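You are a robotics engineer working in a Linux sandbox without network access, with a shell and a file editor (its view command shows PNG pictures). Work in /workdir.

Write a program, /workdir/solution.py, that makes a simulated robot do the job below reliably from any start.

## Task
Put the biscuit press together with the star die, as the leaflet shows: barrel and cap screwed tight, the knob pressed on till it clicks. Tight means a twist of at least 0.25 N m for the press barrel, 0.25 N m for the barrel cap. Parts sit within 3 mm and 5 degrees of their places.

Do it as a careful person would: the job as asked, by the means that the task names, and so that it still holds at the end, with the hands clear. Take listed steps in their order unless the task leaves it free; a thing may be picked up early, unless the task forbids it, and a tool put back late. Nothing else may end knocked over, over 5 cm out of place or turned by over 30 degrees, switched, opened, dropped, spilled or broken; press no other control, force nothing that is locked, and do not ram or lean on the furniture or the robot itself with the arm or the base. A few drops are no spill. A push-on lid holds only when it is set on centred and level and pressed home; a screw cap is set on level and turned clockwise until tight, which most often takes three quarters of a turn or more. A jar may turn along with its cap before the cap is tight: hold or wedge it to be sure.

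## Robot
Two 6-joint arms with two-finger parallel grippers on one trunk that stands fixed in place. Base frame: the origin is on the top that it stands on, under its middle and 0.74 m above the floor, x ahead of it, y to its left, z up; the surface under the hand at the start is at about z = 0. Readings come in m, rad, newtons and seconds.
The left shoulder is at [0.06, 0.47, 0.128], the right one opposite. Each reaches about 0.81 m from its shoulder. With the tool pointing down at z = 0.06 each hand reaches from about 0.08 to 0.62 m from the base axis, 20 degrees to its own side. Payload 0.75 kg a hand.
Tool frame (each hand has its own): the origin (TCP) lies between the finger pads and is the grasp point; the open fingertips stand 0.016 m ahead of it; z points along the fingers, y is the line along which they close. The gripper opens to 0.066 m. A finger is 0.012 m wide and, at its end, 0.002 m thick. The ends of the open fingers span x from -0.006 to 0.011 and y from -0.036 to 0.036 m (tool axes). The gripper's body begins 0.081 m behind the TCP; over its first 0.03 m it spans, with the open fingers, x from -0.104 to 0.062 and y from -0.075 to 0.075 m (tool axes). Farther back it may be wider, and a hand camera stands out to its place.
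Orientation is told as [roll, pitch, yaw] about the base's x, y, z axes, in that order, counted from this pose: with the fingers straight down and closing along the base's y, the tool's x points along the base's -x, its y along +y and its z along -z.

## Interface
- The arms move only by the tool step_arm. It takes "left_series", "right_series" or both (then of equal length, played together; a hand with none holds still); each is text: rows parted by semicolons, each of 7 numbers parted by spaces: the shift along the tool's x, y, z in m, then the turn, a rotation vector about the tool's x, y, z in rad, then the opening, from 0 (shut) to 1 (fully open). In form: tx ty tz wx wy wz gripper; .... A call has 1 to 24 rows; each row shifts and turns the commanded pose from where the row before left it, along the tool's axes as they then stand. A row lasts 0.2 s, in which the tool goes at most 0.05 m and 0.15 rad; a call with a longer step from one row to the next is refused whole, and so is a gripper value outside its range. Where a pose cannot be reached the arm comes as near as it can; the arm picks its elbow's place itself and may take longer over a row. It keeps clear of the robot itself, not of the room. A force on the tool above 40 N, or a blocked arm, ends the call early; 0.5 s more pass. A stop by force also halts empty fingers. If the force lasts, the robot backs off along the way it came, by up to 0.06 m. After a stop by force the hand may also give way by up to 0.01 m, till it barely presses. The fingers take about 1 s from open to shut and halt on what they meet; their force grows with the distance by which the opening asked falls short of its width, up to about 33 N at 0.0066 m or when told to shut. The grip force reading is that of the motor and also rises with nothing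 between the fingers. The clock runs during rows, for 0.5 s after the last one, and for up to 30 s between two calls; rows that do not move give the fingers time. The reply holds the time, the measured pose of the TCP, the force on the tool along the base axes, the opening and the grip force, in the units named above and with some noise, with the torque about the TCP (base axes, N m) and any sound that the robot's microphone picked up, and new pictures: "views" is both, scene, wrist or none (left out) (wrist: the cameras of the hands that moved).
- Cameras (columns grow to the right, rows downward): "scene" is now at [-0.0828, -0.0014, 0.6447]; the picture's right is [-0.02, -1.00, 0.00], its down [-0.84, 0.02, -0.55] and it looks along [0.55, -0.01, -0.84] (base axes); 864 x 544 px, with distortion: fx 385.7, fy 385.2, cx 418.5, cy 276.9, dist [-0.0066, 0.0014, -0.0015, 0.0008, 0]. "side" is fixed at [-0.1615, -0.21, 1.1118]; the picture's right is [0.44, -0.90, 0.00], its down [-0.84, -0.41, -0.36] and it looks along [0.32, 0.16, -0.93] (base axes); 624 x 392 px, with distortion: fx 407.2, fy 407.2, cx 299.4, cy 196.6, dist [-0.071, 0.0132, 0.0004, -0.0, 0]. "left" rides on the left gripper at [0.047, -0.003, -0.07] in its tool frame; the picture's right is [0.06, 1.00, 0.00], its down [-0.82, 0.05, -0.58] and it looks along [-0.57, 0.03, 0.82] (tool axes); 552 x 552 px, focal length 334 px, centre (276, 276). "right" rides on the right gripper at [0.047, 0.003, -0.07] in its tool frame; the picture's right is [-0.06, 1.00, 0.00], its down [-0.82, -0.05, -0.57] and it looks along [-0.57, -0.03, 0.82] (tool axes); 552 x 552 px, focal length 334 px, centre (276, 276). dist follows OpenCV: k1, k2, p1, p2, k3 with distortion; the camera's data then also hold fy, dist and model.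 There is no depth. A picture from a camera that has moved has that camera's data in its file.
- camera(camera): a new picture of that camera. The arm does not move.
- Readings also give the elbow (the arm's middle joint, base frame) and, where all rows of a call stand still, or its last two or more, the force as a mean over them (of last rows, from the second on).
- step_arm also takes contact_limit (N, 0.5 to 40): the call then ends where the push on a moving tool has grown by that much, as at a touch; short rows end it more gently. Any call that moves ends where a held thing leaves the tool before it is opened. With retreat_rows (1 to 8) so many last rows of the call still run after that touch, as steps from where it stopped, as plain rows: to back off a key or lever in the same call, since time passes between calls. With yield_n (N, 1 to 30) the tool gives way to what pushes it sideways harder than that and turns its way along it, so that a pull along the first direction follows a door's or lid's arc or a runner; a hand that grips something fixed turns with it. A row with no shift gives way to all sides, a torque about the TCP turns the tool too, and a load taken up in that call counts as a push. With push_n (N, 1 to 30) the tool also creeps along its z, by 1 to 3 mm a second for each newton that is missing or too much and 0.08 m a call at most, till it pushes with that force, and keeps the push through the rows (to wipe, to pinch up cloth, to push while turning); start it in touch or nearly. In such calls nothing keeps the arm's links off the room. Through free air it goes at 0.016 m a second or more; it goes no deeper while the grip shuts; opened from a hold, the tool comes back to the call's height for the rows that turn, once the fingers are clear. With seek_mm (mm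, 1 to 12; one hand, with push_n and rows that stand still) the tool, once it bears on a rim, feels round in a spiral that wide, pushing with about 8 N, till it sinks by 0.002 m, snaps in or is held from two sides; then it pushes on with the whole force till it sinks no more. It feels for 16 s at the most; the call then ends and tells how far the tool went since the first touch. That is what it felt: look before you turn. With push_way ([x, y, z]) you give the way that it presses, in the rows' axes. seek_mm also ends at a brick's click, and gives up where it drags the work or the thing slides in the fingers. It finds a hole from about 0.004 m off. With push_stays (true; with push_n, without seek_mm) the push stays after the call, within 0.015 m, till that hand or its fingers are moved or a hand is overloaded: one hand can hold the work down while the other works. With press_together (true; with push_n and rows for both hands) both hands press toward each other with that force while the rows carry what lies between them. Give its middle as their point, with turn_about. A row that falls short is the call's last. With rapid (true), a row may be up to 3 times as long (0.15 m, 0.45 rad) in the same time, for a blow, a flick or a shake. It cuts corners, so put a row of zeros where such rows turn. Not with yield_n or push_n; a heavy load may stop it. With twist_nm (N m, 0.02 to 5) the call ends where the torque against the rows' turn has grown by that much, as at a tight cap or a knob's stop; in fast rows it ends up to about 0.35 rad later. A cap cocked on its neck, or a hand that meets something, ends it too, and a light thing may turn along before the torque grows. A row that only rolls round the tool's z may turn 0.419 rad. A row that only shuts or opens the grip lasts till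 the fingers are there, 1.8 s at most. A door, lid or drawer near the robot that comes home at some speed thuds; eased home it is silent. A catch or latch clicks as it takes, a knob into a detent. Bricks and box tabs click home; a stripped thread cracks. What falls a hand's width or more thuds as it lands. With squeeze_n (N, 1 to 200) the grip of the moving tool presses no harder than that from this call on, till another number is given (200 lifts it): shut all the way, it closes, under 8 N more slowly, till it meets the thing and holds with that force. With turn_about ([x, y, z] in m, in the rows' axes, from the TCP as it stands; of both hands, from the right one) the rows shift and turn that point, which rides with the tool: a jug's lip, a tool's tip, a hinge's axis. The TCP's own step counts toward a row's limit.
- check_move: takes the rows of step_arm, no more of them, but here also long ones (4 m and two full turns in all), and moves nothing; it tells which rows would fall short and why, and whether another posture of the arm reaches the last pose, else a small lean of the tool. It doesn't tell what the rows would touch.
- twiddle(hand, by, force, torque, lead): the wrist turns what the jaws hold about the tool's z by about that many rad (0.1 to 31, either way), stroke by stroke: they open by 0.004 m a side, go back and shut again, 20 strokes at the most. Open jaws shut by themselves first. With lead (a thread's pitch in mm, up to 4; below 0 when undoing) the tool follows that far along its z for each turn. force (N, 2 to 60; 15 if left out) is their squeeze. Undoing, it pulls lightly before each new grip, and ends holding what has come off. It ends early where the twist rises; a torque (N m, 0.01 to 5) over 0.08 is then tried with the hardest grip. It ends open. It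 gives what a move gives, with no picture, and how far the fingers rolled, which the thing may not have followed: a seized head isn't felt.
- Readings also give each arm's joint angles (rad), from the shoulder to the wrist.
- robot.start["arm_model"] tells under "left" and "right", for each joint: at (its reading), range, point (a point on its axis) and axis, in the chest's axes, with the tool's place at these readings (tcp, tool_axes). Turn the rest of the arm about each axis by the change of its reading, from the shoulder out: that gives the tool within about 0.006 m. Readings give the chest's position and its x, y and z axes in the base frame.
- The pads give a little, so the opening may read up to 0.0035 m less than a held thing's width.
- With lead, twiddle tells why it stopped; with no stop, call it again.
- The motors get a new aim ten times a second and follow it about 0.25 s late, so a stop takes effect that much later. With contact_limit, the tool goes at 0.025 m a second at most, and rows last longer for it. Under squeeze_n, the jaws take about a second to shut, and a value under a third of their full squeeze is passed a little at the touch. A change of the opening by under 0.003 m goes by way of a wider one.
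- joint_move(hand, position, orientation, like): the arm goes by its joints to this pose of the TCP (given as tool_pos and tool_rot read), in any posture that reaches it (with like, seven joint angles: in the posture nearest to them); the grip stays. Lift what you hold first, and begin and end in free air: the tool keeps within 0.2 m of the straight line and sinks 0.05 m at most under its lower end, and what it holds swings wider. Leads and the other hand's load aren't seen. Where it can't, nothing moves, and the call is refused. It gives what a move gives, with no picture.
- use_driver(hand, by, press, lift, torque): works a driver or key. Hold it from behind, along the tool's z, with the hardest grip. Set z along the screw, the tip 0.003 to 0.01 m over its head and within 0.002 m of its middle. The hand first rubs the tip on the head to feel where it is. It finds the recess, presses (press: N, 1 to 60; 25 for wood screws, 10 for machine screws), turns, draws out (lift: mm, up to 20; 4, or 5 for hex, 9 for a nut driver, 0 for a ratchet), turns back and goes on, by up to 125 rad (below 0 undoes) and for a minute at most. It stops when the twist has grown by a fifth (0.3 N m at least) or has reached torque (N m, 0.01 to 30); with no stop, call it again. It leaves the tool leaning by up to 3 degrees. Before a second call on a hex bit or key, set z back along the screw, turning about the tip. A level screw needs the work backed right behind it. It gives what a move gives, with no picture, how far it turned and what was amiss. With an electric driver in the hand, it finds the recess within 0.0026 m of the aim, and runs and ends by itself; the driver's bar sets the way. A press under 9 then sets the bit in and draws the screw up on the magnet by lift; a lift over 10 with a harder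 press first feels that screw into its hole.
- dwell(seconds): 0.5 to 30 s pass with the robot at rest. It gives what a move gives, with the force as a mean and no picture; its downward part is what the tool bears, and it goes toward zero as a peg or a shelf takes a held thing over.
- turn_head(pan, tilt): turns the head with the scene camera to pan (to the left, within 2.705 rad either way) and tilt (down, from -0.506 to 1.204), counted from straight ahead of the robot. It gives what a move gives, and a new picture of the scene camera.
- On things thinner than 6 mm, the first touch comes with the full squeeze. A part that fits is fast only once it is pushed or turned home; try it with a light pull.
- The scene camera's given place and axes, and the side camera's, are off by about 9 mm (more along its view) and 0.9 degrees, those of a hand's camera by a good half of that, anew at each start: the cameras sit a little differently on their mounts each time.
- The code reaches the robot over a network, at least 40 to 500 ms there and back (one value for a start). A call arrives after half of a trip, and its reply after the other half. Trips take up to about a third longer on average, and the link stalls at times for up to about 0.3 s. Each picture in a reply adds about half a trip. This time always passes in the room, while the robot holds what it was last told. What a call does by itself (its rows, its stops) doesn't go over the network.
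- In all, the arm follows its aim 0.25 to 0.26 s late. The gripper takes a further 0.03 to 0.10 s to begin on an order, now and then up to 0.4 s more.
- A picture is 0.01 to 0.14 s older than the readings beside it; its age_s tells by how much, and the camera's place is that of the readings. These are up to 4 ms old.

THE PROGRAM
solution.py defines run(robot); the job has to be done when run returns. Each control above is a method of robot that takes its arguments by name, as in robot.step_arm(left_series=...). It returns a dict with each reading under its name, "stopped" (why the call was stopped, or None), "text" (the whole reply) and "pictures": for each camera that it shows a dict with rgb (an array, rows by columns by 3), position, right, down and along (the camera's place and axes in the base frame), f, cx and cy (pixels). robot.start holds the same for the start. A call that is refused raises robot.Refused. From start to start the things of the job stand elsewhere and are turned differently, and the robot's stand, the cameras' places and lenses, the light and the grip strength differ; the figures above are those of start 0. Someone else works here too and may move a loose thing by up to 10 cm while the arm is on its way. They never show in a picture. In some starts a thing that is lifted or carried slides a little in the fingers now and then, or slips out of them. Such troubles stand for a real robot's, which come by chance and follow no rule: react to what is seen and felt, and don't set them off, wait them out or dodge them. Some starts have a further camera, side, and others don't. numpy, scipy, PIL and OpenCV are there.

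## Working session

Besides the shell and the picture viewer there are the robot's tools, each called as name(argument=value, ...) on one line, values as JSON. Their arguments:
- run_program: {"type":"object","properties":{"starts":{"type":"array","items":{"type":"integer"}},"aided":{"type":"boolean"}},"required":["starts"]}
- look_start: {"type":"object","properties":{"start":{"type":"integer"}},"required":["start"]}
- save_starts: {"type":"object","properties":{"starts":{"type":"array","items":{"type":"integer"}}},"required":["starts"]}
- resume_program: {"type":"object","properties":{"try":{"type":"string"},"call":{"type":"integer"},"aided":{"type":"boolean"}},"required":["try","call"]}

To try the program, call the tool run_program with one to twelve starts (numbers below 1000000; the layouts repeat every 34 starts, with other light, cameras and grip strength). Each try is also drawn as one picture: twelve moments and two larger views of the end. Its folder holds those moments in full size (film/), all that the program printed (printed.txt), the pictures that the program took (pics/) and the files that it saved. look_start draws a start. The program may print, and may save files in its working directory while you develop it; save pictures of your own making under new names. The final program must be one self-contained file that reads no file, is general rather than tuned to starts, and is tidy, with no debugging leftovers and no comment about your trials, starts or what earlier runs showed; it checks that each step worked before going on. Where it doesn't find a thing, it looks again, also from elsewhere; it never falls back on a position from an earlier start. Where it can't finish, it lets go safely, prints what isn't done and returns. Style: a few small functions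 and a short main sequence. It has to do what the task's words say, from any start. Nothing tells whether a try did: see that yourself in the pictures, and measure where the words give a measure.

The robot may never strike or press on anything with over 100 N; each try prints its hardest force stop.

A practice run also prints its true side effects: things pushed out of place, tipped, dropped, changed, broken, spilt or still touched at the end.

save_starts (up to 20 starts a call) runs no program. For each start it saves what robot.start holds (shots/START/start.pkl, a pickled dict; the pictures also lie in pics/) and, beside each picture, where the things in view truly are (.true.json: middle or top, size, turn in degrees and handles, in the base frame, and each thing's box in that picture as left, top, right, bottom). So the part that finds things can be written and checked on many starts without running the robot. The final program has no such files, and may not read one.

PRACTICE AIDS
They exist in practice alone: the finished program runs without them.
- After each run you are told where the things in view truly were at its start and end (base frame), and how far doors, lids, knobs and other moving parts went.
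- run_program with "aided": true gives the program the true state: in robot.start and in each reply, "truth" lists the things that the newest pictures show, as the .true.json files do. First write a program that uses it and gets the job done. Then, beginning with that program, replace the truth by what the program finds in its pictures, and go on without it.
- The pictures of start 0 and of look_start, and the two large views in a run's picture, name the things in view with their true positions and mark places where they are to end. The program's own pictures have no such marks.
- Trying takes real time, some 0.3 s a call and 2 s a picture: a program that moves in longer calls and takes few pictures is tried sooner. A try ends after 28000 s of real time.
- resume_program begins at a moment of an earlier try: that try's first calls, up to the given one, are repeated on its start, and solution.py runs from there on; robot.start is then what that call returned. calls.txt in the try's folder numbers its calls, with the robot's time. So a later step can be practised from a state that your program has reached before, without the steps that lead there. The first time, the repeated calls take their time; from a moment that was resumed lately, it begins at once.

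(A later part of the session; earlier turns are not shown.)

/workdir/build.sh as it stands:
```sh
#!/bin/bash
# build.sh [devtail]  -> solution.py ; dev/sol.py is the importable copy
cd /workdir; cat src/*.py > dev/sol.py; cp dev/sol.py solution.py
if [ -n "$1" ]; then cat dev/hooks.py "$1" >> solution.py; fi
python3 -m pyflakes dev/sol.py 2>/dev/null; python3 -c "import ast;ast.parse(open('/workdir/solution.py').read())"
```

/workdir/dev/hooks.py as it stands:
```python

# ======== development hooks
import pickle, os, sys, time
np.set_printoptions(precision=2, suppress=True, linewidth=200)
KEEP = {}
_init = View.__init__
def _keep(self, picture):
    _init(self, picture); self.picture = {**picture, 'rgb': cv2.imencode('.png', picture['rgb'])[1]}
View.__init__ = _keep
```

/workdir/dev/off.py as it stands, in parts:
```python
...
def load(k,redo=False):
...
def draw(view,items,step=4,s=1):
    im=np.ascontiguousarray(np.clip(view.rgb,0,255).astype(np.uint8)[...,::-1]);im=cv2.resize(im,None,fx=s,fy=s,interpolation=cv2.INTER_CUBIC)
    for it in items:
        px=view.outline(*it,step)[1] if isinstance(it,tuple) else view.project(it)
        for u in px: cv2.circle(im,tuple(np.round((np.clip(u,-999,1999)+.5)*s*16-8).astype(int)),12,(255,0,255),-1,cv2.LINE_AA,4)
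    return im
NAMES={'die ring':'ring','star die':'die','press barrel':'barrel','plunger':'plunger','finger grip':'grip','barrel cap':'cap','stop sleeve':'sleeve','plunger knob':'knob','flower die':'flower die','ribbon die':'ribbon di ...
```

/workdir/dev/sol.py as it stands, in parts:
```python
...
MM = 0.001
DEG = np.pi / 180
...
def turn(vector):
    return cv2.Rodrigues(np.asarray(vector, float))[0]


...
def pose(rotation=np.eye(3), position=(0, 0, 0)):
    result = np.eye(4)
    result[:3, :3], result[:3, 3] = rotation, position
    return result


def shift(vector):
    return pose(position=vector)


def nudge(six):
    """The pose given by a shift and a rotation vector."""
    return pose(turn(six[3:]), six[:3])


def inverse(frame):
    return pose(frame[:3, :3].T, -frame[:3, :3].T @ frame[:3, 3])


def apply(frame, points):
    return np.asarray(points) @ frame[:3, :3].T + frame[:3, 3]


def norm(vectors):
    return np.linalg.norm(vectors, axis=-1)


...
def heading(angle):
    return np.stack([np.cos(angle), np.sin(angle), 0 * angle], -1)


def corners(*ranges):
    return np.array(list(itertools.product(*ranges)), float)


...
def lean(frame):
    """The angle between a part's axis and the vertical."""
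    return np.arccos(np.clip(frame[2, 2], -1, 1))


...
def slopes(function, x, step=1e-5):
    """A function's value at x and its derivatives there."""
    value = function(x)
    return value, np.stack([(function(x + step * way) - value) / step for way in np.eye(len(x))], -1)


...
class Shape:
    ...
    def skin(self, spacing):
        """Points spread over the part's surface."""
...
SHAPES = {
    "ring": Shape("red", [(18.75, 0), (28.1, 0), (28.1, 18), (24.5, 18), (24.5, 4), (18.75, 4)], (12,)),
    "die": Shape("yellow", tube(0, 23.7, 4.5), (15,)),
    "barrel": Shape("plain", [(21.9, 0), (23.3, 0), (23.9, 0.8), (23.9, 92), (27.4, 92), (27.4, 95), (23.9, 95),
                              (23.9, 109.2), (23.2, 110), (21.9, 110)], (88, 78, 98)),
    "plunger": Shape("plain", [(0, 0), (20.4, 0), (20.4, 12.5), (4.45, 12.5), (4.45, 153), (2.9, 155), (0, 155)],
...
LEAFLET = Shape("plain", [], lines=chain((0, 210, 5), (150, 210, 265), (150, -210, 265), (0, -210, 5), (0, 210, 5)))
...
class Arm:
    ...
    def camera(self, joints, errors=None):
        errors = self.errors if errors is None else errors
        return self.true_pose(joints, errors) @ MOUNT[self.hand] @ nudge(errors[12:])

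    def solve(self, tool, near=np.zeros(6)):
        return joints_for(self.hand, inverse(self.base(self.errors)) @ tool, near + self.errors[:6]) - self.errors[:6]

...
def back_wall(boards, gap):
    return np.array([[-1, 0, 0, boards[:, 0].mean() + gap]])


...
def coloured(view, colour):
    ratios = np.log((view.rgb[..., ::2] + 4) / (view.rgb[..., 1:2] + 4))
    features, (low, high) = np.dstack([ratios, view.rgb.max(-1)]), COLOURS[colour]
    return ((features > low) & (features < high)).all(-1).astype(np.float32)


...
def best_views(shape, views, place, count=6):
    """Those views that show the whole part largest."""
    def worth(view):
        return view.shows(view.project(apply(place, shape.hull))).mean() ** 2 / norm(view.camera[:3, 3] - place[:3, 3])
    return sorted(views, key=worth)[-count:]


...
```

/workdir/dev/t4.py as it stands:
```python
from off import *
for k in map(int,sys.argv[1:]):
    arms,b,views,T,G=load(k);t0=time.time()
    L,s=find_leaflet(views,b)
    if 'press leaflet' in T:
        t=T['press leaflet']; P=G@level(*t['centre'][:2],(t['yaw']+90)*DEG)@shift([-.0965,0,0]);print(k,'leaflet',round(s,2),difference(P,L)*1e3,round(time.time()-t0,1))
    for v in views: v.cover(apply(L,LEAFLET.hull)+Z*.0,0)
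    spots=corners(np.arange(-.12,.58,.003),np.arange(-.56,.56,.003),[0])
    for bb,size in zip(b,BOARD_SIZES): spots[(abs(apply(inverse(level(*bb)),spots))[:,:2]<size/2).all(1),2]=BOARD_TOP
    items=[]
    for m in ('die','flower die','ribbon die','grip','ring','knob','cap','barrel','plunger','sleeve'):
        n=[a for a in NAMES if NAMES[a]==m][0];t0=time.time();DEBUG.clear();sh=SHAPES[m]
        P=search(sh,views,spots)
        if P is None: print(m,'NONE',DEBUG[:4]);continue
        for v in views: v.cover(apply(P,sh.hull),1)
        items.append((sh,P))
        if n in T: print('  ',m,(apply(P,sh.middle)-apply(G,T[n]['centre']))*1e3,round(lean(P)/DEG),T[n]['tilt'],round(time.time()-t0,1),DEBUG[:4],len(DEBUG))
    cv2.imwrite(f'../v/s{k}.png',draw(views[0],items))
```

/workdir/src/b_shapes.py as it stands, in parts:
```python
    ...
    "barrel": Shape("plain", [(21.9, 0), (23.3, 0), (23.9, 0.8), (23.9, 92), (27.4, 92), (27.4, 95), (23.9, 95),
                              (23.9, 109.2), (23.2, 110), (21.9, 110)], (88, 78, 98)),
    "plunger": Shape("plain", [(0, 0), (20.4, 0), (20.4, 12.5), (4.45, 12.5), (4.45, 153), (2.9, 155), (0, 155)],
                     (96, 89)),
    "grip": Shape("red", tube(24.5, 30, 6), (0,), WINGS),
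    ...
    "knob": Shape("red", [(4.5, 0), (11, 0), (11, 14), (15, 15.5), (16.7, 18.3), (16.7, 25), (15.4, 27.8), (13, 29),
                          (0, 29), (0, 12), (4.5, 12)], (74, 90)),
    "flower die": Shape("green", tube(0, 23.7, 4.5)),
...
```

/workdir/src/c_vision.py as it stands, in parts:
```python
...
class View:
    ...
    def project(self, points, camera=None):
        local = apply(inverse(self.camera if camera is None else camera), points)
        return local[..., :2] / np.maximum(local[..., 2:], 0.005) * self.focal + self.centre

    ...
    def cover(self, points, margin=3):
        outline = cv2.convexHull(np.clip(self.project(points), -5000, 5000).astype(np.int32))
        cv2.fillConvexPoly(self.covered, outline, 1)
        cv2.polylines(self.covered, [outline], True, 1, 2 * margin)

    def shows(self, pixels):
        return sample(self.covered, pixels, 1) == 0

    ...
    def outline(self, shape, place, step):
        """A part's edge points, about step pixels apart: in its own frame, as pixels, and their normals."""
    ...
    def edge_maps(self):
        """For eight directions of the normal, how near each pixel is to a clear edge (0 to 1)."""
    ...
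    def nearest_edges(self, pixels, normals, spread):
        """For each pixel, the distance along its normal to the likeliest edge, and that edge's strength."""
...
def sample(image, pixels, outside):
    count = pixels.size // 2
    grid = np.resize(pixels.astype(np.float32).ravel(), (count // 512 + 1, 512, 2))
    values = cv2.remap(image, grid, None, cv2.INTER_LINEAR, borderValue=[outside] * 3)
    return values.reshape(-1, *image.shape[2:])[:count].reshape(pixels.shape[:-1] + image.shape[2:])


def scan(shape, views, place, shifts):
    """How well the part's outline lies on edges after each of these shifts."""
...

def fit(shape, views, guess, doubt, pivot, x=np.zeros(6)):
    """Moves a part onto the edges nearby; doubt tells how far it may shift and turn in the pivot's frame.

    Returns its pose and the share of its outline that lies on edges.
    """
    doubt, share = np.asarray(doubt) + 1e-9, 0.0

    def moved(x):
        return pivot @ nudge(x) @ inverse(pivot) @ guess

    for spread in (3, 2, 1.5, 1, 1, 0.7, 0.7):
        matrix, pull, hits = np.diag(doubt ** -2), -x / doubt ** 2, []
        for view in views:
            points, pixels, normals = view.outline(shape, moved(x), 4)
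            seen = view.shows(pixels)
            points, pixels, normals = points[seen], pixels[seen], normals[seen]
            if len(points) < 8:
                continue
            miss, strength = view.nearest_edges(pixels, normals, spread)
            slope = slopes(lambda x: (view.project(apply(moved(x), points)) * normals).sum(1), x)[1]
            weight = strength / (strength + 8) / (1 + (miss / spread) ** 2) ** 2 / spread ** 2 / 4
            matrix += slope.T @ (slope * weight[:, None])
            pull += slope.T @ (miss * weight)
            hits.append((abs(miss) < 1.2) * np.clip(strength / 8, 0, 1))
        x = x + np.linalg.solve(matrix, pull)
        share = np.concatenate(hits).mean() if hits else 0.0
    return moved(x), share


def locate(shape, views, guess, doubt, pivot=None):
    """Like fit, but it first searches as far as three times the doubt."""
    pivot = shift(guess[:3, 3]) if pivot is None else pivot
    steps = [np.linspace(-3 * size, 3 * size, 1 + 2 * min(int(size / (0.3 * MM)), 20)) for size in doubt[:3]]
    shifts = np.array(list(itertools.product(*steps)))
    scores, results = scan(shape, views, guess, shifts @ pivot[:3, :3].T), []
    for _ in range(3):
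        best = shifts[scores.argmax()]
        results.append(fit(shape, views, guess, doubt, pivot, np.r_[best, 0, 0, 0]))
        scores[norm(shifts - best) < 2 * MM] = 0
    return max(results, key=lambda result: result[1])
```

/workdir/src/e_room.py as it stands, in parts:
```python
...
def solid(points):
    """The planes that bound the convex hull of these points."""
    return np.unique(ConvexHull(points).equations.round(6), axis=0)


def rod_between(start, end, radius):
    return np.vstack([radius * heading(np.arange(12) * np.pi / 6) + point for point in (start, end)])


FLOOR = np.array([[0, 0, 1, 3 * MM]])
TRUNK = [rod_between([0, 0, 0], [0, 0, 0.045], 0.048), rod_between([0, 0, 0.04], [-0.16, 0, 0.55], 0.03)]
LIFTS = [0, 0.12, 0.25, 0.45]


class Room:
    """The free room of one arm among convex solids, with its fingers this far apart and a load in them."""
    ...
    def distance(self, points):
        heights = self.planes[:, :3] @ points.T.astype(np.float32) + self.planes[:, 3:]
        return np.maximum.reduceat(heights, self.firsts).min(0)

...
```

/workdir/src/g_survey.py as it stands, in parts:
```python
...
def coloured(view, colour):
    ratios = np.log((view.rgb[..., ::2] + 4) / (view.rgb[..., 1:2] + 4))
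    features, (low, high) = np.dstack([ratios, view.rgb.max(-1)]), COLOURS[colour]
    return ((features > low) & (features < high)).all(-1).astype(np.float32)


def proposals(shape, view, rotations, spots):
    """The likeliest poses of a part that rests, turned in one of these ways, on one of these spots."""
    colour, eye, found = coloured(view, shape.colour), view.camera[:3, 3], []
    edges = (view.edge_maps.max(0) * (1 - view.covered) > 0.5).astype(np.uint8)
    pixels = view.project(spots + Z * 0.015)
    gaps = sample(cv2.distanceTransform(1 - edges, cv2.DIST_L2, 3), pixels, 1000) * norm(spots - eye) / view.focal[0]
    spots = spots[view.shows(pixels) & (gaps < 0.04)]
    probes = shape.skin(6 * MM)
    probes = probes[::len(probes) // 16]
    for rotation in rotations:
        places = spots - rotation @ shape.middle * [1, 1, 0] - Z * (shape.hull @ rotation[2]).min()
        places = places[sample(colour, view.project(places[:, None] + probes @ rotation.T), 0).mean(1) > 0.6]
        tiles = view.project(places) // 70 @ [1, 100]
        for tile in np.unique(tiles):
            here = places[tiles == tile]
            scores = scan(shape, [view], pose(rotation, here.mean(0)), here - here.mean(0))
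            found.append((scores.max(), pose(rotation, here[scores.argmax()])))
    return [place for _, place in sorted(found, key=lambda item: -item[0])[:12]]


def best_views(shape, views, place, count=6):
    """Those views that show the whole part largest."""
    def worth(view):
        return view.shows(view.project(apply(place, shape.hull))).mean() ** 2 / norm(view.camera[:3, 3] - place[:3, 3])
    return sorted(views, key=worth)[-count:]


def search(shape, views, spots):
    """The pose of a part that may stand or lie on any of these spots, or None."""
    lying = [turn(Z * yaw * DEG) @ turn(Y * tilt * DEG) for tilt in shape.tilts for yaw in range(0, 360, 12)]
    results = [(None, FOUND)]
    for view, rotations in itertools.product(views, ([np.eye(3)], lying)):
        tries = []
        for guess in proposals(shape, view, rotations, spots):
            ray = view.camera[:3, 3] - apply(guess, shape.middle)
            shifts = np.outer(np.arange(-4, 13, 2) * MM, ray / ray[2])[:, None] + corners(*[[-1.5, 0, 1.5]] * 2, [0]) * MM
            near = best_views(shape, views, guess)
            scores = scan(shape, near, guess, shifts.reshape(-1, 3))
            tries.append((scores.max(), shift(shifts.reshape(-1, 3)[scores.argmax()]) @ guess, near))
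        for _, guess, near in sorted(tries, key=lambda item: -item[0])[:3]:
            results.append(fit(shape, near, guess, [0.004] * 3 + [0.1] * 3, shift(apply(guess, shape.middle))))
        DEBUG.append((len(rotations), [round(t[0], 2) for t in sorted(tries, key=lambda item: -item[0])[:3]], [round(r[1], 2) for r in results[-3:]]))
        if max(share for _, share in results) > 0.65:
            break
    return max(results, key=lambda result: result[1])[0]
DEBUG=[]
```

View /workdir/v/m.png

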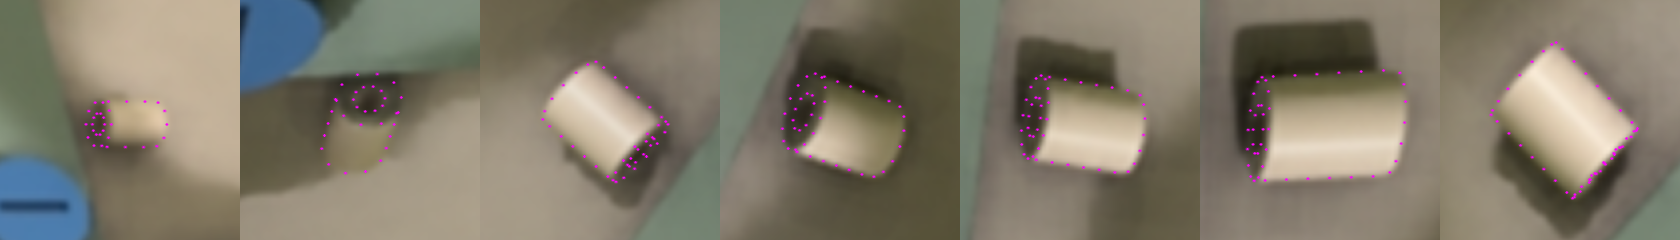

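```bash
cd /workdir; python3 - <<'E'
s=open('src/g_survey.py').read()
s=s.replace('''    spots = spots[view.shows(pixels) & (gaps < 0.04)]
''','''    spots = spots[view.shows(pixels) & (gaps < shape.corners[:, 0].max() + 5 * MM)]
''')
s=s.replace('''            found.append((scores.max(), pose(rotation, here[scores.argmax()])))
    return [place for _, place in sorted(found, key=lambda item: -item[0])[:12]]
''','''            found.append((scores.max(), pose(rotation, here[scores.argmax()])))
    kept = []
    for _, place in sorted(found, key=lambda item: -item[0])[:300]:
        if sum(norm(apply(place, shape.middle) - apply(other, shape.middle)) < 0.03 for other in kept) < 5:
            kept.append(place)
    return kept[:30]
''')
s=s.replace("    for view, rotations in itertools.product(views, ([np.eye(3)], lying)):\n","    for count, (view, rotations) in enumerate(itertools.product(views, ([np.eye(3)], lying))):\n")
s=s.replace("> 0.65:","> 0.8 - 0.015 * count:")
s=s.replace("[round(t[0], 2) for t","[round(float(t[0]), 2) for t").replace("[round(r[1], 2) for","[round(float(r[1]), 2) for")
open('src/g_survey.py','w').write(s)
s=open('src/e_room.py').read()
s=s.replace('''TRUNK = [rod_between([0, 0, 0], [0, 0, 0.045], 0.048), rod_between([0, 0, 0.04], [-0.16, 0, 0.55], 0.03)]
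''','''TRUNK = [rod_between([0, 0, 0], [0, 0, 0.045], 0.048), rod_between([0, 0, 0.04], [-0.16, 0, 0.55], 0.03)]
TRUNK += [rod_between([back, y, 0], [0.06, y, 0], radius) + top * Z for y in (0.47, -0.47)
          for back, radius, top in ((-0.1, 0.108, 0.022), (0.05, 0.075, 0.15))]
''')
s=s.replace('''TRUNK += [rod_between([back, y, 0], [0.06, y, 0], radius) + top * Z for y in (0.47, -0.47)
          for back, radius, top in ((-0.1, 0.108, 0.022), (0.05, 0.075, 0.15))]''','''TRUNK += [column(corners([back, 0.06], [y], [0, top]), radius)
          for y in (0.47, -0.47) for back, radius, top in ((-0.1, 0.108, 0.022), (0.05, 0.075, 0.15))]''')
s=s.replace('''def rod_between(start, end, radius):
    return np.vstack([radius * heading(np.arange(12) * np.pi / 6) + point for point in (start, end)])''','''def column(centres, radius):
    """Points on level circles about these centres."""
    return np.vstack([radius * heading(np.arange(12) * np.pi / 6) + centre for centre in centres])''')
s=s.replace("rod_between([0, 0, 0], [0, 0, 0.045], 0.048), rod_between([0, 0, 0.04], [-0.16, 0, 0.55], 0.03)","column([[0, 0, 0], [0, 0, 0.045]], 0.048), column([[0, 0, 0.04], [-0.16, 0, 0.55]], 0.03)")
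open('src/e_room.py','w').write(s)
s=open('dev/t4.py').read()
s=s.replace("    for v in views: v.cover(apply(L,LEAFLET.hull)+Z*.0,0)\n","")
s=s.replace("    items=[]\n","    items=[];H=apply(L,LEAFLET.hull);room=Room(arms[0],[solid(p) for p in TRUNK+[np.vstack([H,H*[1,1,0],H*[1,1,0]+X*.2])]]+[back_wall(b,.385)]);spots=spots[room.distance(spots+Z*.01)>0]\n")
open('dev/t4.py','w').write(s)
E
./build.sh; cd dev; (python3 t4.py 13 19 14 0 > o1 &  python3 t4.py 25 28 32 9 12 > o2; wait); cat o1 o2 | cut -c1-260
```

```text
13 leaflet 1.0 [ 0.32 -0.25  0.82  0.   -0.    6.13] 3.4
   die [-0.34 -0.   -0.66] 2 0 0.7 [(1, [0.79, 0.47], [0.5, 0.89, 0.53])] 1
   flower die [-0.33 -0.07 -0.6 ] 1 0 0.5 [(1, [0.83, 0.56], [0.5, 0.9, 0.67])] 1
   ribbon die [-0.39 -0.37 -0.84] 2 0 0.3 [(1, [0.84, 0.76, 0.59], [0.88, 0.87, 0.88])] 1
   grip [ 0.07 -0.02  0.12] 0 0 0.5 [(1, [0.84, 0.62, 0.54], [0.89, 0.88, 0.47])] 1
   ring [0.37 0.12 0.16] 0 0 0.2 [(1, [0.9], [0.5, 0.93])] 1
   knob [-0.11  0.19  0.63] 72 72 3.2 [(1, [0.49], [0.5, 0.54]), (60, [0.8, 0.63, 0.63], [0.93, 0.9, 0.88])] 2
   cap [-0.52 -0.62  0.08] 1 0 0.8 [(1, [0.82, 0.32, 0.28], [0.92, 0.4, 0.29])] 1
   barrel [ 0.22 -0.03 -0.14] 0 0 1.0 [(1, [0.85, 0.24, 0.24], [0.9, 0.3, 0.34])] 1
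   plunger [-0.19 -0.24  0.49] 0 0 0.7 [(1, [0.84, 0.3, 0.29], [0.94, 0.36, 0.34])] 1
   sleeve [-76.05 442.94   1.17] 91 90 23.3 [(1, [0.42, 0.36, 0.33], [0.54, 0.43, 0.41]), (30, [0.45, 0.45, 0.39], [0.55, 0.55, 0.44]), (1, [0.3, 0.3, 0.28], [0.38, 0.51, 0.37]), (30, [0.42, 0.42, 0.39], [0.47, 0.52, 0.48])] 14
19 leaflet 0.99 [ 0.19  0.56  1.21 -0.   -0.   -7.55] 3.2
   die [-0.27 -0.22 -0.78] 1 0 0.6 [(1, [0.84], [0.5, 0.88])] 1
   flower die [-0.34 -0.46 -0.58] 0 0 0.4 [(1, [0.84, 0.35], [0.5, 0.86, 0.44])] 1
   ribbon die [-0.53 -0.44 -1.32] 1 0 0.4 [(1, [0.8], [0.5, 0.82])] 1
   grip [ 0.12 -0.22 -0.11] 0 0 0.5 [(1, [0.78, 0.76, 0.6], [0.87, 0.87, 0.51])] 1
   ring [-0.05 -0.66 -0.2 ] 0 0 0.3 [(1, [0.86], [0.5, 0.95])] 1
   knob [-0.04 -0.78 -0.35] 0 0 0.5 [(1, [0.91], [0.5, 0.96])] 1
   cap [ 0.35  0.14 -0.3 ] 12 12 0.6 [(1, [0.72, 0.45, 0.31], [0.91, 0.39, 0.39])] 1
   barrel [-0.02 -0.14  0.13] 0 0 1.1 [(1, [0.83, 0.29, 0.29], [0.91, 0.32, 0.36])] 1
   plunger [-0.98  0.25 -0.81] 97 96 26.3 [(1, [0.33, 0.3, 0.3], [0.41, 0.39, 0.39]), (60, [0.67, 0.53, 0.52], [0.71, 0.57, 0.56]), (1, [0.23, 0.23, 0.22], [0.18, 0.3, 0.2]), (60, [0.67, 0.67, 0.55], [0.71, 0.78, 0.59])] 4
   sleeve [-0.08 -0.21  0.07] 1 0 0.5 [(1, [0.86, 0.67, 0.37], [0.94, 0.94, 0.53])] 1
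14 leaflet 0.99 [-0.05  0.39  0.95  0.   -0.   -5.31] 3.2
   die [-0.1  -0.   -0.56] 1 0 0.5 [(1, [0.85], [0.5, 0.9])] 1
   flower die [-0.35  0.45 -0.54] 1 0 0.3 [(1, [0.82], [0.5, 0.86])] 1
   ribbon die [-0.22 -0.02 -0.69] 1 0 0.5 [(1, [0.78, 0.46], [0.5, 0.84, 0.8])] 1
   grip [ 0.2  -0.02 -0.02] 0 0 0.4 [(1, [0.81, 0.61], [0.5, 0.9, 0.53])] 1
   ring [ 0.59 -0.11  0.16] 0 0 0.2 [(1, [0.9], [0.5, 0.95])] 1
   knob [-0.22  0.63 -0.68] 1 0 0.4 [(1, [0.86], [0.5, 0.93])] 1
   cap [-0.2   0.58  0.53] 0 0 0.5 [(1, [0.84, 0.32, 0.27], [0.93, 0.42, 0.4])] 1
   barrel [ 0.68 -0.38  0.37] 88 88 36.5 [(1, [0.27, 0.27, 0.24], [0.33, 0.37, 0.26]), (90, [0.65, 0.58, 0.51], [0.81, 0.6, 0.7])] 2
   plunger [0.4  0.05 0.48] 0 0 0.8 [(1, [0.72, 0.37, 0.3], [0.93, 0.45, 0.42])] 1
   sleeve [ 0.01 -0.06 -0.11] 89 90 5.7 [(1, [0.38, 0.33, 0.33], [0.51, 0.51, 0.52]), (30, [0.72, 0.72, 0.72], [0.79, 0.79, 0.79])] 2
   die [-0.32  0.12 -0.49] 0 0 0.8 [(1, [0.83], [0.5, 0.92])] 1
   ribbon die [-0.39  0.05 -0.59] 1 0 0.5 [(1, [0.77, 0.27], [0.5, 0.8, 0.36])] 1
   grip [-0.09  0.17  0.08] 0 0 0.4 [(1, [0.79, 0.57, 0.55], [0.88, 0.53, 0.5])] 1
   ring [-0.08  0.25 -0.07] 0 0 0.3 [(1, [0.87, 0.8], [0.5, 0.93, 0.93])] 1
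   knob [-0.26  0.21 -0.96] 0 0 0.3 [(1, [0.83], [0.5, 0.92])] 1
   cap [-0.08 -0.21  0.18] 0 0 1.1 [(1, [0.86, 0.33, 0.28], [0.92, 0.46, 0.43])] 1
   barrel [-0.35 -0.56 -0.12] 0 0 1.3 [(1, [0.86, 0.47, 0.27], [0.92, 0.53, 0.35])] 1
   plunger [0.09 0.48 0.41] 0 0 0.8 [(1, [0.66, 0.45, 0.29], [0.92, 0.77, 0.36])] 1
   sleeve [0.2  0.37 0.32] 0 0 0.7 [(1, [0.86, 0.35, 0.31], [0.97, 0.43, 0.4])] 1
25 leaflet 0.94 [ 0.92 -0.9   0.75 -0.    0.    0.4 ] 3.4
   die [-0.17  0.99 -0.74] 0 0 0.6 [(1, [0.85], [0.5, 0.86])] 1
   flower die [-0.35  0.87 -0.57] 2 0 0.3 [(1, [0.87], [0.5, 0.92])] 1
   ribbon die [-0.27  1.01 -0.23] 2 0 0.5 [(1, [0.85, 0.44], [0.5, 0.87, 0.4])] 1
   grip [ 0.14  0.73 -0.38] 0 0 0.7 [(1, [0.83, 0.62, 0.56], [0.9, 0.55, 0.49])] 1
   ring [ 0.41 -0.03  0.55] 0 0 0.3 [(1, [0.88], [0.5, 0.93])] 1
   knob [-0.09 -1.16 -0.41] 0 0 0.6 [(1, [0.84], [0.5, 0.98])] 1
   cap [ 0.16 -0.83 -0.08] 13 15 0.7 [(1, [0.7, 0.45, 0.29], [0.87, 0.45, 0.35])] 1
   barrel [ 0.48 -0.77 -0.1 ] 87 88 40.0 [(1, [0.31, 0.31, 0.3], [0.43, 0.46, 0.33]), (90, [0.68, 0.49, 0.49], [0.9, 0.61, 0.51])] 2
   plunger [-0.33 -0.81  0.35] 0 0 0.8 [(1, [0.86, 0.6, 0.35], [0.94, 0.73, 0.45])] 1
   sleeve [-0.66  0.02  0.23] 0 0 0.7 [(1, [0.86, 0.36, 0.35], [0.94, 0.52, 0.55])] 1
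28 leaflet 1.0 [ 0.24  0.32  0.82  0.   -0.   -4.13] 3.0
   die [-0.32  0.08 -1.01] 1 0 0.6 [(1, [0.8], [0.5, 0.87])] 1
   flower die [-0.4  -0.16 -0.9 ] 1 0 0.3 [(1, [0.81, 0.42], [0.5, 0.88, 0.51])] 1
   ribbon die [-0.69 -0.29 -1.  ] 1 0 0.3 [(1, [0.76], [0.5, 0.9])] 1
   grip [-0.02  0.   -0.07] 0 0 0.3 [(1, [0.82], [0.5, 0.88])] 1
ring NONE [(1, [], [0.5]), (30, [], [0.5]), (1, [], [0.5]), (30, [], [0.5])]
   knob [ 0.28 -0.39 -0.82] 1 0 0.3 [(1, [0.86, 0.35], [0.5, 0.97, 0.47])] 1
   cap [ 0.38 -0.42  0.27] 1 0 0.4 [(1, [0.85, 0.3, 0.29], [0.94, 0.47, 0.41])] 1
   barrel [ 0.59 -0.56  0.2 ] 77 77 35.3 [(1, [0.28, 0.28, 0.28], [0.29, 0.31, 0.28]), (90, [0.63, 0.54, 0.49], [0.93, 0.63, 0.53])] 2
   plunger [ 0.46 -0.04 -0.08] 0 0 0.7 [(1, [0.84, 0.34, 0.33], [0.92, 0.44, 0.45])] 1
   sleeve [-0.03 -0.06 -0.08] 0 0 0.5 [(1, [0.87, 0.38, 0.35], [0.94, 0.6, 0.55])] 1
32 leaflet 0.83 [-0.   -0.81  1.09 -0.   -0.    5.53] 3.0
   die [-0.35 -0.39 -1.07] 0 0 0.7 [(1, [0.83, 0.24], [0.5, 0.87, 0.29])] 1
   flower die [-0.45 -0.37 -0.99] 1 0 0.3 [(1, [0.86], [0.5, 0.91])] 1
   ribbon die [-0.54 -0.15 -0.44] 1 0 0.4 [(1, [0.82], [0.5, 0.89])] 1
   grip [ 0.01 -0.43 -0.01] 0 0 0.3 [(1, [0.8, 0.61, 0.55], [0.88, 0.53, 0.47])] 1
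   ring [ 0.26  0.06 -0.09] 0 0 0.2 [(1, [0.92], [0.5, 0.95])] 1
   knob [-0.05  0.54 -1.  ] 1 0 0.5 [(1, [0.85], [0.5, 0.95])] 1
   cap [ 0.67  0.68 -0.12] 0 0 0.6 [(1, [0.78, 0.28, 0.26], [0.83, 0.33, 0.36])] 1
   barrel [-2.41 -1.63  5.49] 97 88 164.5 [(1, [0.3, 0.28, 0.27], [0.36, 0.3, 0.3]), (90, [0.61, 0.56, 0.53], [0.6, 0.57, 0.62]), (1, [0.23, 0.22, 0.22], [0.33, 0.28, 0.27]), (90, [0.31, 0.3, 0.29], [0.41, 0.4, 0.36])] 14
   plunger [-0.49  0.07  0.12] 0 0 0.7 [(1, [0.84, 0.36, 0.32], [0.94, 0.45, 0.43])] 1
   sleeve [ 0.13 -0.06  0.  ] 0 0 0.4 [(1, [0.78, 0.77, 0.37], [0.92, 0.92, 0.57])] 1
9 leaflet 0.93 [-0.19  0.82  0.94 -0.   -0.   -3.71] 2.5
   die [-0.27  0.09 -0.68] 0 0 0.5 [(1, [0.83], [0.5, 0.86])] 1
   flower die [-0.42 -0.08 -0.  ] 0 0 0.3 [(1, [0.89], [0.5, 0.9])] 1
   ribbon die [-0.47  0.22 -0.94] 2 0 0.4 [(1, [0.82, 0.3], [0.5, 0.83, 0.4])] 1
   grip [-0.05  0.34  0.08] 0 0 0.2 [(1, [0.82, 0.63], [0.5, 0.91, 0.54])] 1
   ring [-0.49  0.17  0.33] 0 0 0.2 [(1, [0.89], [0.5, 0.97])] 1
   knob [ 0.3  -0.87 -1.27] 1 0 0.5 [(1, [0.86], [0.5, 0.94])] 1
   cap [ 0.16 -0.28 -0.39] 1 0 0.7 [(1, [0.82, 0.29, 0.27], [0.87, 0.39, 0.38])] 1
   barrel [-0.52 -0.35  0.63] 0 0 0.9 [(1, [0.8, 0.3, 0.29], [0.89, 0.41, 0.38])] 1
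   plunger [ 0.76 -0.66  0.87] 0 0 0.8 [(1, [0.84, 0.65, 0.33], [0.9, 0.84, 0.45])] 1
   sleeve [-0.07  0.99  0.54] 0 0 0.4 [(1, [0.86, 0.36, 0.31], [0.96, 0.46, 0.44])] 1
12 leaflet 1.0 [-0.04 -0.92  0.95 -0.   -0.    5.28] 2.4
   die [-0.09  0.35 -0.64] 1 0 0.5 [(1, [0.91, 0.52], [0.5, 0.92, 0.92])] 1
   flower die [-0.66  0.26 -0.27] 1 0 0.2 [(1, [0.86], [0.5, 0.9])] 1
   ribbon die [-0.2   0.16 -0.54] 1 0 0.1 [(1, [0.89], [0.5, 0.88])] 1
   grip [ 0.15  0.33 -0.12] 0 0 0.6 [(1, [0.83, 0.57, 0.56], [0.91, 0.53, 0.53])] 1
   ring [0.05 0.13 0.51] 0 0 0.2 [(1, [0.91, 0.66], [0.5, 0.94, 0.55])] 1
   knob [ 0.22  0.27 -1.18] 2 0 0.3 [(1, [0.84], [0.5, 0.97])] 1
   cap [ 0.19  0.11 -0.32] 0 0 0.8 [(1, [0.8, 0.3, 0.29], [0.9, 0.33, 0.37])] 1
   barrel [-0.13 -0.22  0.43] 0 0 1.0 [(1, [0.8, 0.31, 0.29], [0.89, 0.4, 0.33])] 1
   plunger [-0.55  0.01  0.11] 0 0 0.7 [(1, [0.84, 0.64, 0.33], [0.92, 0.74, 0.43])] 1
   sleeve [-0.38  0.04  0.33] 0 0 0.4 [(1, [0.85, 0.37, 0.37], [0.95, 0.56, 0.48])] 1
```

```bash
cd /workdir/dev; cat > t5.py <<'E'
from off import *
ims=[]
for k,n in((13,'stop sleeve'),(32,'press barrel')):
  arms,b,views,T,G=load(k);sh=SHAPES[NAMES[n]];t=T[n];c=apply(G,t['centre']);print(c)
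  res=[]
  for yaw in range(0,360,12):
    R=turn(Z*yaw*DEG)@turn(Y*t['tilt']*DEG);P=pose(R,c-R@sh.middle);near=best_views(sh,views,P)
    Q,s=fit(sh,near,P,[.004]*3+[.1]*3,shift(c));res.append((s,yaw,Q))
  res.sort(key=lambda r:-r[0]);print([(round(float(r[0]),2),r[1]) for r in res[:5]])
  s,yaw,Q=res[0];print(apply(Q,sh.middle)*1e3,lean(Q)/DEG)
  v=views[0];pr=sh.skin(.006);pr=pr[::len(pr)//16];print(sample(coloured(v,'plain'),v.project(apply(Q,pr)),0),scan(sh,[v],Q,np.zeros((1,3))))
  row=[]
  for v in [views[0]]+near[-4:]:
    u=v.project(c).astype(int);im=draw(v,[(sh,Q)],s=2);im=cv2.copyMakeBorder(im,200,200,200,200,0);u=np.clip(u,0,2000)*2+200
    row.append(cv2.resize(im[u[1]-160:u[1]+160,u[0]-160:u[0]+160],(320,320)))
  ims.append(np.hstack(row))
cv2.imwrite('../v/m.png',np.vstack(ims))
E
python3 t5.py
```

```text
[ 0.23 -0.42  0.01]
[(0.88, 264), (0.88, 84), (0.85, 96), (0.85, 276), (0.67, 288)]
[ 225.73 -417.95    8.93] 88.82335655204683
[1. 1. 1. 1. 1. 1. 1. 1. 1. 1. 1. 1. 1. 1. 1. 1. 1.] [0.63]
[ 0.43 -0.02  0.03]
[(0.7, 264), (0.59, 276), (0.59, 96), (0.56, 84), (0.49, 72)]
[430.04 -15.22  25.3 ] 87.71037962448452
[1. 1. 1. 1. 1. 1. 1. 1. 1. 1. 1. 1. 1. 1. 1. 1. 1.] [0.72]
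```

View /workdir/v/m.png

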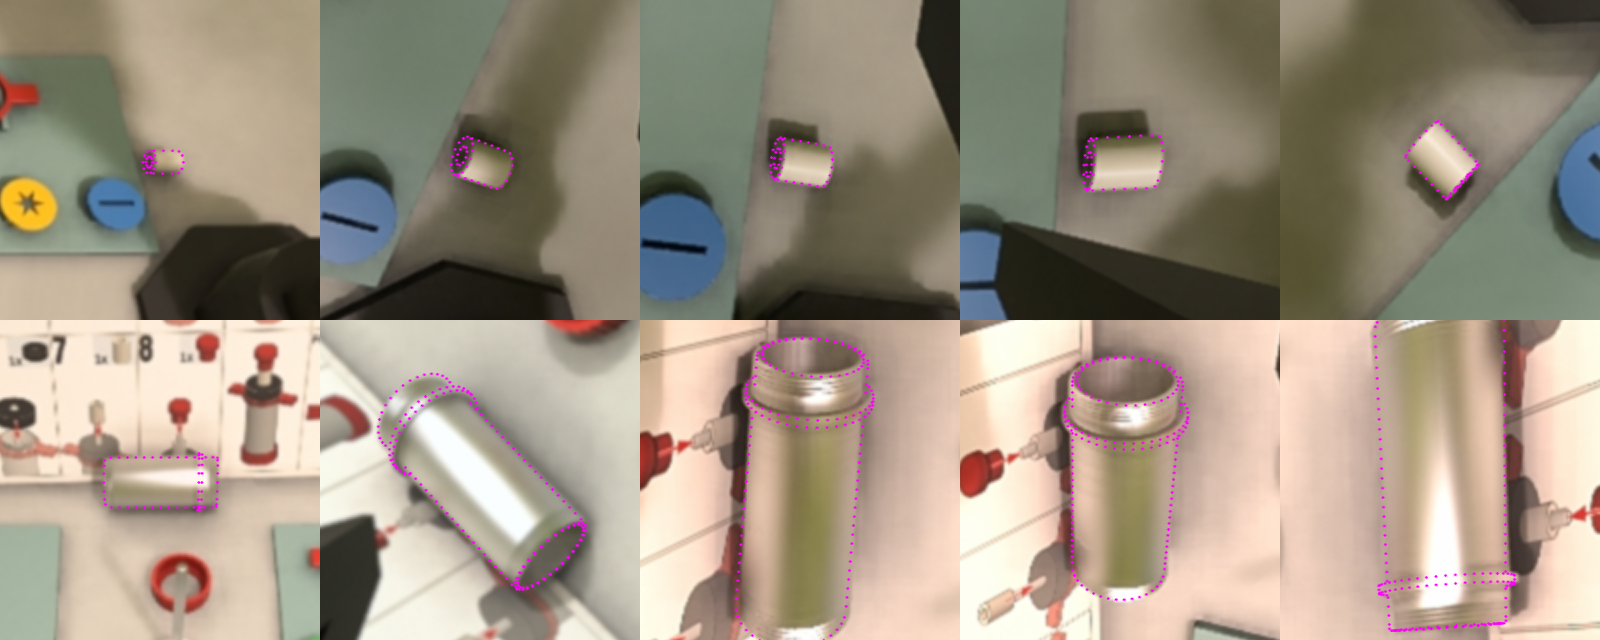

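```bash
cd /workdir; python3 - <<'E'
s=open('src/g_survey.py').read()
a=s.index('def proposals(');b=s.index('def best_views(')
s=s[:a]+'''def proposals(shape, view, rotations, spots):
    """The likeliest poses of a part that rests, turned in one of these ways, on one of these spots."""
    colour, found, cells = coloured(view, shape.colour), [], {}
    edges = (view.edge_maps.max(0) * (1 - view.covered) > 0.5).astype(np.uint8)
    pixels, scale = view.project(spots + Z * 0.015), norm(spots - view.camera[:3, 3]) / view.focal[0]
    gaps = sample(cv2.distanceTransform(1 - edges, cv2.DIST_L2, 3), pixels, 1000) * scale
    spots = spots[(gaps < shape.corners[:, 0].max() + 5 * MM) & (sample(colour, pixels, 0) + (shape.colour != "plain") > 0)]
    probes = shape.skin(6 * MM)
    probes = probes[::len(probes) // 16]
    for rotation in rotations:
        offset = -rotation @ shape.middle * [1, 1, 0] - Z * (shape.hull @ rotation[2]).min()
        places = spots[sample(colour, view.project(spots[:, None] + offset + probes @ rotation.T), 0).mean(1) > 0.55]
        tiles = view.project(places) // 90 @ [1, 100]
        for tile in np.unique(tiles):
            here = places[tiles == tile]
            scores = scan(shape, [view], pose(rotation, here.mean(0) + offset), here - here.mean(0))
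            for _ in range(3):
                best = here[scores.argmax()]
                found.append((scores.max(), tuple(best // 0.03), pose(rotation, best + offset)))
                scores[norm(here - best) < 0.015] = 0
    for _, cell, place in sorted(found, key=lambda item: -item[0])[:400]:
        cells.setdefault(cell, []).append(place)
    return [place for places in list(cells.values())[:16] for place in places[:5]]


'''+s[b:]
s=s.replace("return ((features > low) & (features < high)).all(-1).astype(np.float32)","return np.maximum(((features > low) & (features < high)).all(-1), view.covered / 2)")
s=s.replace("[:3]:\n            results.append(fit(shape, near, guess, [0.004] * 3 + [0.1] * 3, shift(apply(guess, shape.middle))))","[:5]:\n            results.append(fit(shape, near, guess, [0.004] * 3 + [0.1] * 3, shift(apply(guess, shape.middle)), coarse=(6, 4, 3)))")
s=s.replace("results[-3:]","results[-5:]")
s=s.replace("spots[(gaps < shape.corners[:, 0].max() + 5 * MM) & (sample(colour, pixels, 0) + (shape.colour != \"plain\") > 0)]","spots[gaps < shape.corners[:, 0].max() + 5 * MM]")
open('src/g_survey.py','w').write(s)
s=open('src/c_vision.py').read()
s=s.replace("x=np.zeros(6)):","x=np.zeros(6), coarse=()):").replace("for spread in (3, 2, 1.5, 1, 1, 0.7, 0.7):","for spread in (*coarse, 3, 2, 1.5, 1, 1, 0.7, 0.7):")
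open('src/c_vision.py','w').write(s)
s=open('src/b_shapes.py').read()
s=s.replace("(88, 78, 98)","(88,)").replace("(96, 89)","(95,)").replace("(74, 90)","(74,)")
open('src/b_shapes.py','w').write(s)
s=open('dev/t4.py').read()
s=s.replace("('die','flower die','ribbon die','grip','ring','knob','cap','barrel','plunger','sleeve')","('die','flower die','ribbon die','grip','cap','barrel','plunger','ring','knob','sleeve')")
s=s.replace("if n in T: print(","if n in T and (len(DEBUG)>1 or norm(apply(P,sh.middle)-apply(G,T[n]['centre']))>.0016 or T[n]['tilt']): print(")
s=s.replace("    L,s=","    views=[views[0]]+[v for p in zip(views[1:13],views[13:]) for v in p]\n    L,s=")
open('dev/t4.py','w').write(s)
E
./build.sh; cd dev; (python3 t4.py 13 19 14 0 12 > o1 &  python3 t4.py 25 28 32 9 > o2; wait); cat o1 o2 | cut -c1-300
```

```text
13 leaflet 1.0 [ 0.32 -0.25  0.82  0.   -0.    6.13] 3.1
   knob [0.03 0.12 0.75] 72 72 2.5 [(1, [0.49, 0.38, 0.37], [0.56, 0.47, 0.4, 0.38, 0.22]), (30, [0.8, 0.63, 0.54], [0.93, 0.93, 0.92, 0.57, 0.46])] 2
   sleeve [-109.92  288.39    0.77] 1 90 7.8 [(1, [0.43, 0.4, 0.36], [0.48, 0.54, 0.49, 0.45, 0.4]), (30, [0.45, 0.45, 0.45], [0.55, 0.52, 0.52, 0.54, 0.54]), (1, [0.37, 0.33, 0.33], [0.53, 0.39, 0.35, 0.38, 0.0]), (30, [0.46, 0.46, 0.44], [0.51, 0.51, 0.51, 0.51, 0.3])] 5
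19 leaflet 0.99 [ 0.19  0.56  1.21 -0.   -0.   -7.55] 2.8
   cap [ 0.36  0.15 -0.31] 12 12 1.1 [(1, [0.72, 0.45, 0.37], [0.9, 0.44, 0.58, 0.44, 0.44])] 1
   plunger [-1.36 -1.05 -2.69] 97 96 10.3 [(1, [0.34, 0.32, 0.31], [0.45, 0.43, 0.36, 0.4, 0.39]), (30, [0.66, 0.54, 0.54], [0.78, 0.6, 0.57, 0.47, 0.46]), (1, [0.3, 0.29, 0.29], [0.19, 0.26, 0.29, 0.2, 0.24])] 3
14 leaflet 0.99 [-0.05  0.39  0.95  0.   -0.   -5.31] 2.8
   barrel [ 0.67 -0.37  0.41] 88 88 13.3 [(1, [0.23, 0.22, 0.21], [0.21, 0.27, 0.24, 0.26, 0.33]), (30, [0.65, 0.51, 0.48], [0.82, 0.71, 0.53, 0.54, 0.5])] 2
   sleeve [ 0.14  0.17 -0.06] 91 90 5.3 [(1, [0.38, 0.35, 0.33], [0.49, 0.46, 0.53, 0.43, 0.52]), (30, [0.72, 0.56, 0.56], [0.8, 0.65, 0.65, 0.8, 0.8])] 2
12 leaflet 1.0 [-0.04 -0.92  0.95 -0.   -0.    5.28] 2.3
25 leaflet 0.94 [ 0.92 -0.9   0.75 -0.    0.    0.4 ] 2.9
   cap [ 0.13 -0.84 -0.04] 14 15 1.1 [(1, [0.7, 0.67, 0.51], [0.9, 0.9, 0.8, 0.49, 0.88])] 1
   barrel [ 0.41 -0.74 -0.09] 87 88 14.5 [(1, [0.3, 0.29, 0.29], [0.34, 0.4, 0.38, 0.29, 0.35]), (30, [0.75, 0.49, 0.48], [0.92, 0.74, 0.9, 0.58, 0.56])] 2
28 leaflet 1.0 [ 0.24  0.32  0.82  0.   -0.   -4.13] 2.8
   barrel [ 0.66 -0.74 -0.01] 78 77 12.2 [(1, [0.25, 0.23, 0.23], [0.37, 0.32, 0.32, 0.28, 0.31]), (30, [0.54, 0.44, 0.44], [0.86, 0.53, 0.49, 0.55, 0.54])] 2
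32 leaflet 0.83 [-0.   -0.81  1.09 -0.   -0.    5.53] 2.9
   barrel [ 0.37 -0.34  0.23] 88 88 13.2 [(1, [0.27, 0.25, 0.25], [0.36, 0.36, 0.31, 0.32, 0.36]), (30, [0.61, 0.56, 0.47], [0.62, 0.87, 0.56, 0.57, 0.54])] 2
9 leaflet 0.93 [-0.19  0.82  0.94 -0.   -0.   -3.71] 2.7
   knob [ 0.27 -0.93 -1.3 ] 1 0 0.6 [(1, [0.86, 0.85, 0.39], [0.93, 0.94, 0.95, 0.95, 0.51])] 1
```

```bash
cd /workdir; python3 - <<'E'
s=open('src/c_vision.py').read()
old=s[s.index('    doubt, share = np.asarray'):s.index('def locate(')]
new='''    doubt = np.asarray(doubt) + 1e-9

    def moved(x):
        return pivot @ nudge(x) @ inverse(pivot) @ guess

    for spread in (*coarse, 3, 2, 1.5, 1, 1, 0.7, 0.7):
        matrix, pull, hits, count = np.diag(doubt ** -2), -x / doubt ** 2, 0.0, 5.0
        for view in views:
            points, pixels, normals = view.outline(shape, moved(x), 4)
            seen = view.shows(pixels)
            points, pixels, normals = points[seen], pixels[seen], normals[seen]
            miss, strength = view.nearest_edges(pixels, normals, spread)
            slope = slopes(lambda x: (view.project(apply(moved(x), points)) * normals).sum(1), x)[1]
            weight = strength / (strength + 8) / (1 + (miss / spread) ** 2) ** 2 / spread ** 2 / 4
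            matrix += slope.T @ (slope * weight[:, None])
            pull += slope.T @ (miss * weight)
            hits += (abs(miss) < 1.2) @ np.clip(strength / 8, 0, 1) + 0.05 * (~seen).sum()
            count += seen.sum() + 0.15 * (~seen).sum()
        x = x + np.linalg.solve(matrix, pull)
    return moved(x), hits / count


'''
s=s.replace(old,new)
open('src/c_vision.py','w').write(s)
E
./build.sh; cd dev; cat > t5.py <<'E'
from off import *
arms,b,views,T,G=load(13);sh=SHAPES['sleeve'];c=apply(G,T['stop sleeve']['centre'])
spots=corners(np.arange(-.12,.58,.003),np.arange(-.56,.56,.003),[0]);spots=spots[norm(spots-c)<.05]
lying = [turn(Z * yaw * DEG) @ turn(Y * tilt * DEG) for tilt in sh.tilts for yaw in range(0, 360, 12)]
for P in proposals(sh,views[0],lying,spots)[:12]: print((apply(P,sh.middle)-c)*1e3,P[:3,2],scan(sh,views[:1],P,np.zeros((1,3))),scan(sh,best_views(sh,views,P),P,np.zeros((1,3))))
spots=corners(np.arange(-.12,.58,.003),np.arange(-.56,.56,.003),[0])
for P in proposals(sh,views[0],lying,spots)[::5]: print((apply(P,sh.middle))*1e3,P[:3,2],scan(sh,views[:1],P,np.zeros((1,3))),scan(sh,best_views(sh,views,P),P,np.zeros((1,3))))
E
python3 t5.py
```

```text
[-1.07  2.02  1.1 ] [-0.1   0.99  0.  ] [0.62] [0.66]
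[-1.07  2.02  1.1 ] [ 0.1  -0.99  0.  ] [0.62] [0.66]
[-4.07  5.02  1.1 ] [0.5  0.87 0.  ] [0.6] [0.33]
[-4.07  5.02  1.1 ] [-0.5  -0.87  0.  ] [0.6] [0.33]
[-4.07  5.02  1.1 ] [0.67 0.74 0.  ] [0.64] [0.27]
[-31.07  -6.98   1.1 ] [0.67 0.74 0.  ] [0.54] [0.22]
[-31.07  -6.98   1.1 ] [-0.67 -0.74  0.  ] [0.54] [0.22]
[-22.07 -12.98   1.1 ] [0.5  0.87 0.  ] [0.41] [0.13]
[-22.07 -12.98   1.1 ] [-0.5  -0.87  0.  ] [0.41] [0.13]
[-43.07 -15.98   1.1 ] [0.91 0.41 0.  ] [0.37] [0.2]
[13.93 23.02  1.1 ] [0.81 0.59 0.  ] [0.55] [0.14]
[13.93 23.02  1.1 ] [-0.81 -0.59  0.  ] [0.55] [0.14]
[381.  100.   10.1] [-0.1   0.99  0.  ] [0.69] [0.36]
[549.  -35.   10.1] [ 0.1  -0.99  0.  ] [0.82] [0.25]
[396.  103.   10.1] [-0.1   0.99  0.  ] [0.59] [0.25]
[555.  -11.   10.1] [ 0.1  -0.99  0.  ] [0.8] [0.23]
[381.   79.   10.1] [-0.1   0.99  0.  ] [0.51] [0.4]
[ 492.  -149.    10.1] [0.1  0.99 0.  ] [0.8] [0.15]
[402.  -41.   10.1] [-0.31 -0.95  0.  ] [0.75] [0.38]
[531.  139.   10.1] [-0.67 -0.74  0.  ] [0.66] [0.22]
[387.   43.   10.1] [-0.91 -0.41  0.  ] [0.69] [0.44]
[ 450.  -146.    10.1] [-0.31 -0.95  0.  ] [0.74] [0.21]
[ 450.  -176.    10.1] [0.1  0.99 0.  ] [0.76] [0.23]
[426.   46.   10.1] [-0.1  -0.99  0.  ] [0.77] [0.22]
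[432.  136.   10.1] [ 0.1  -0.99  0.  ] [0.75] [0.18]
[ -3.  -47.   10.1] [0.31 0.95 0.  ] [0.64] [0.3]
```

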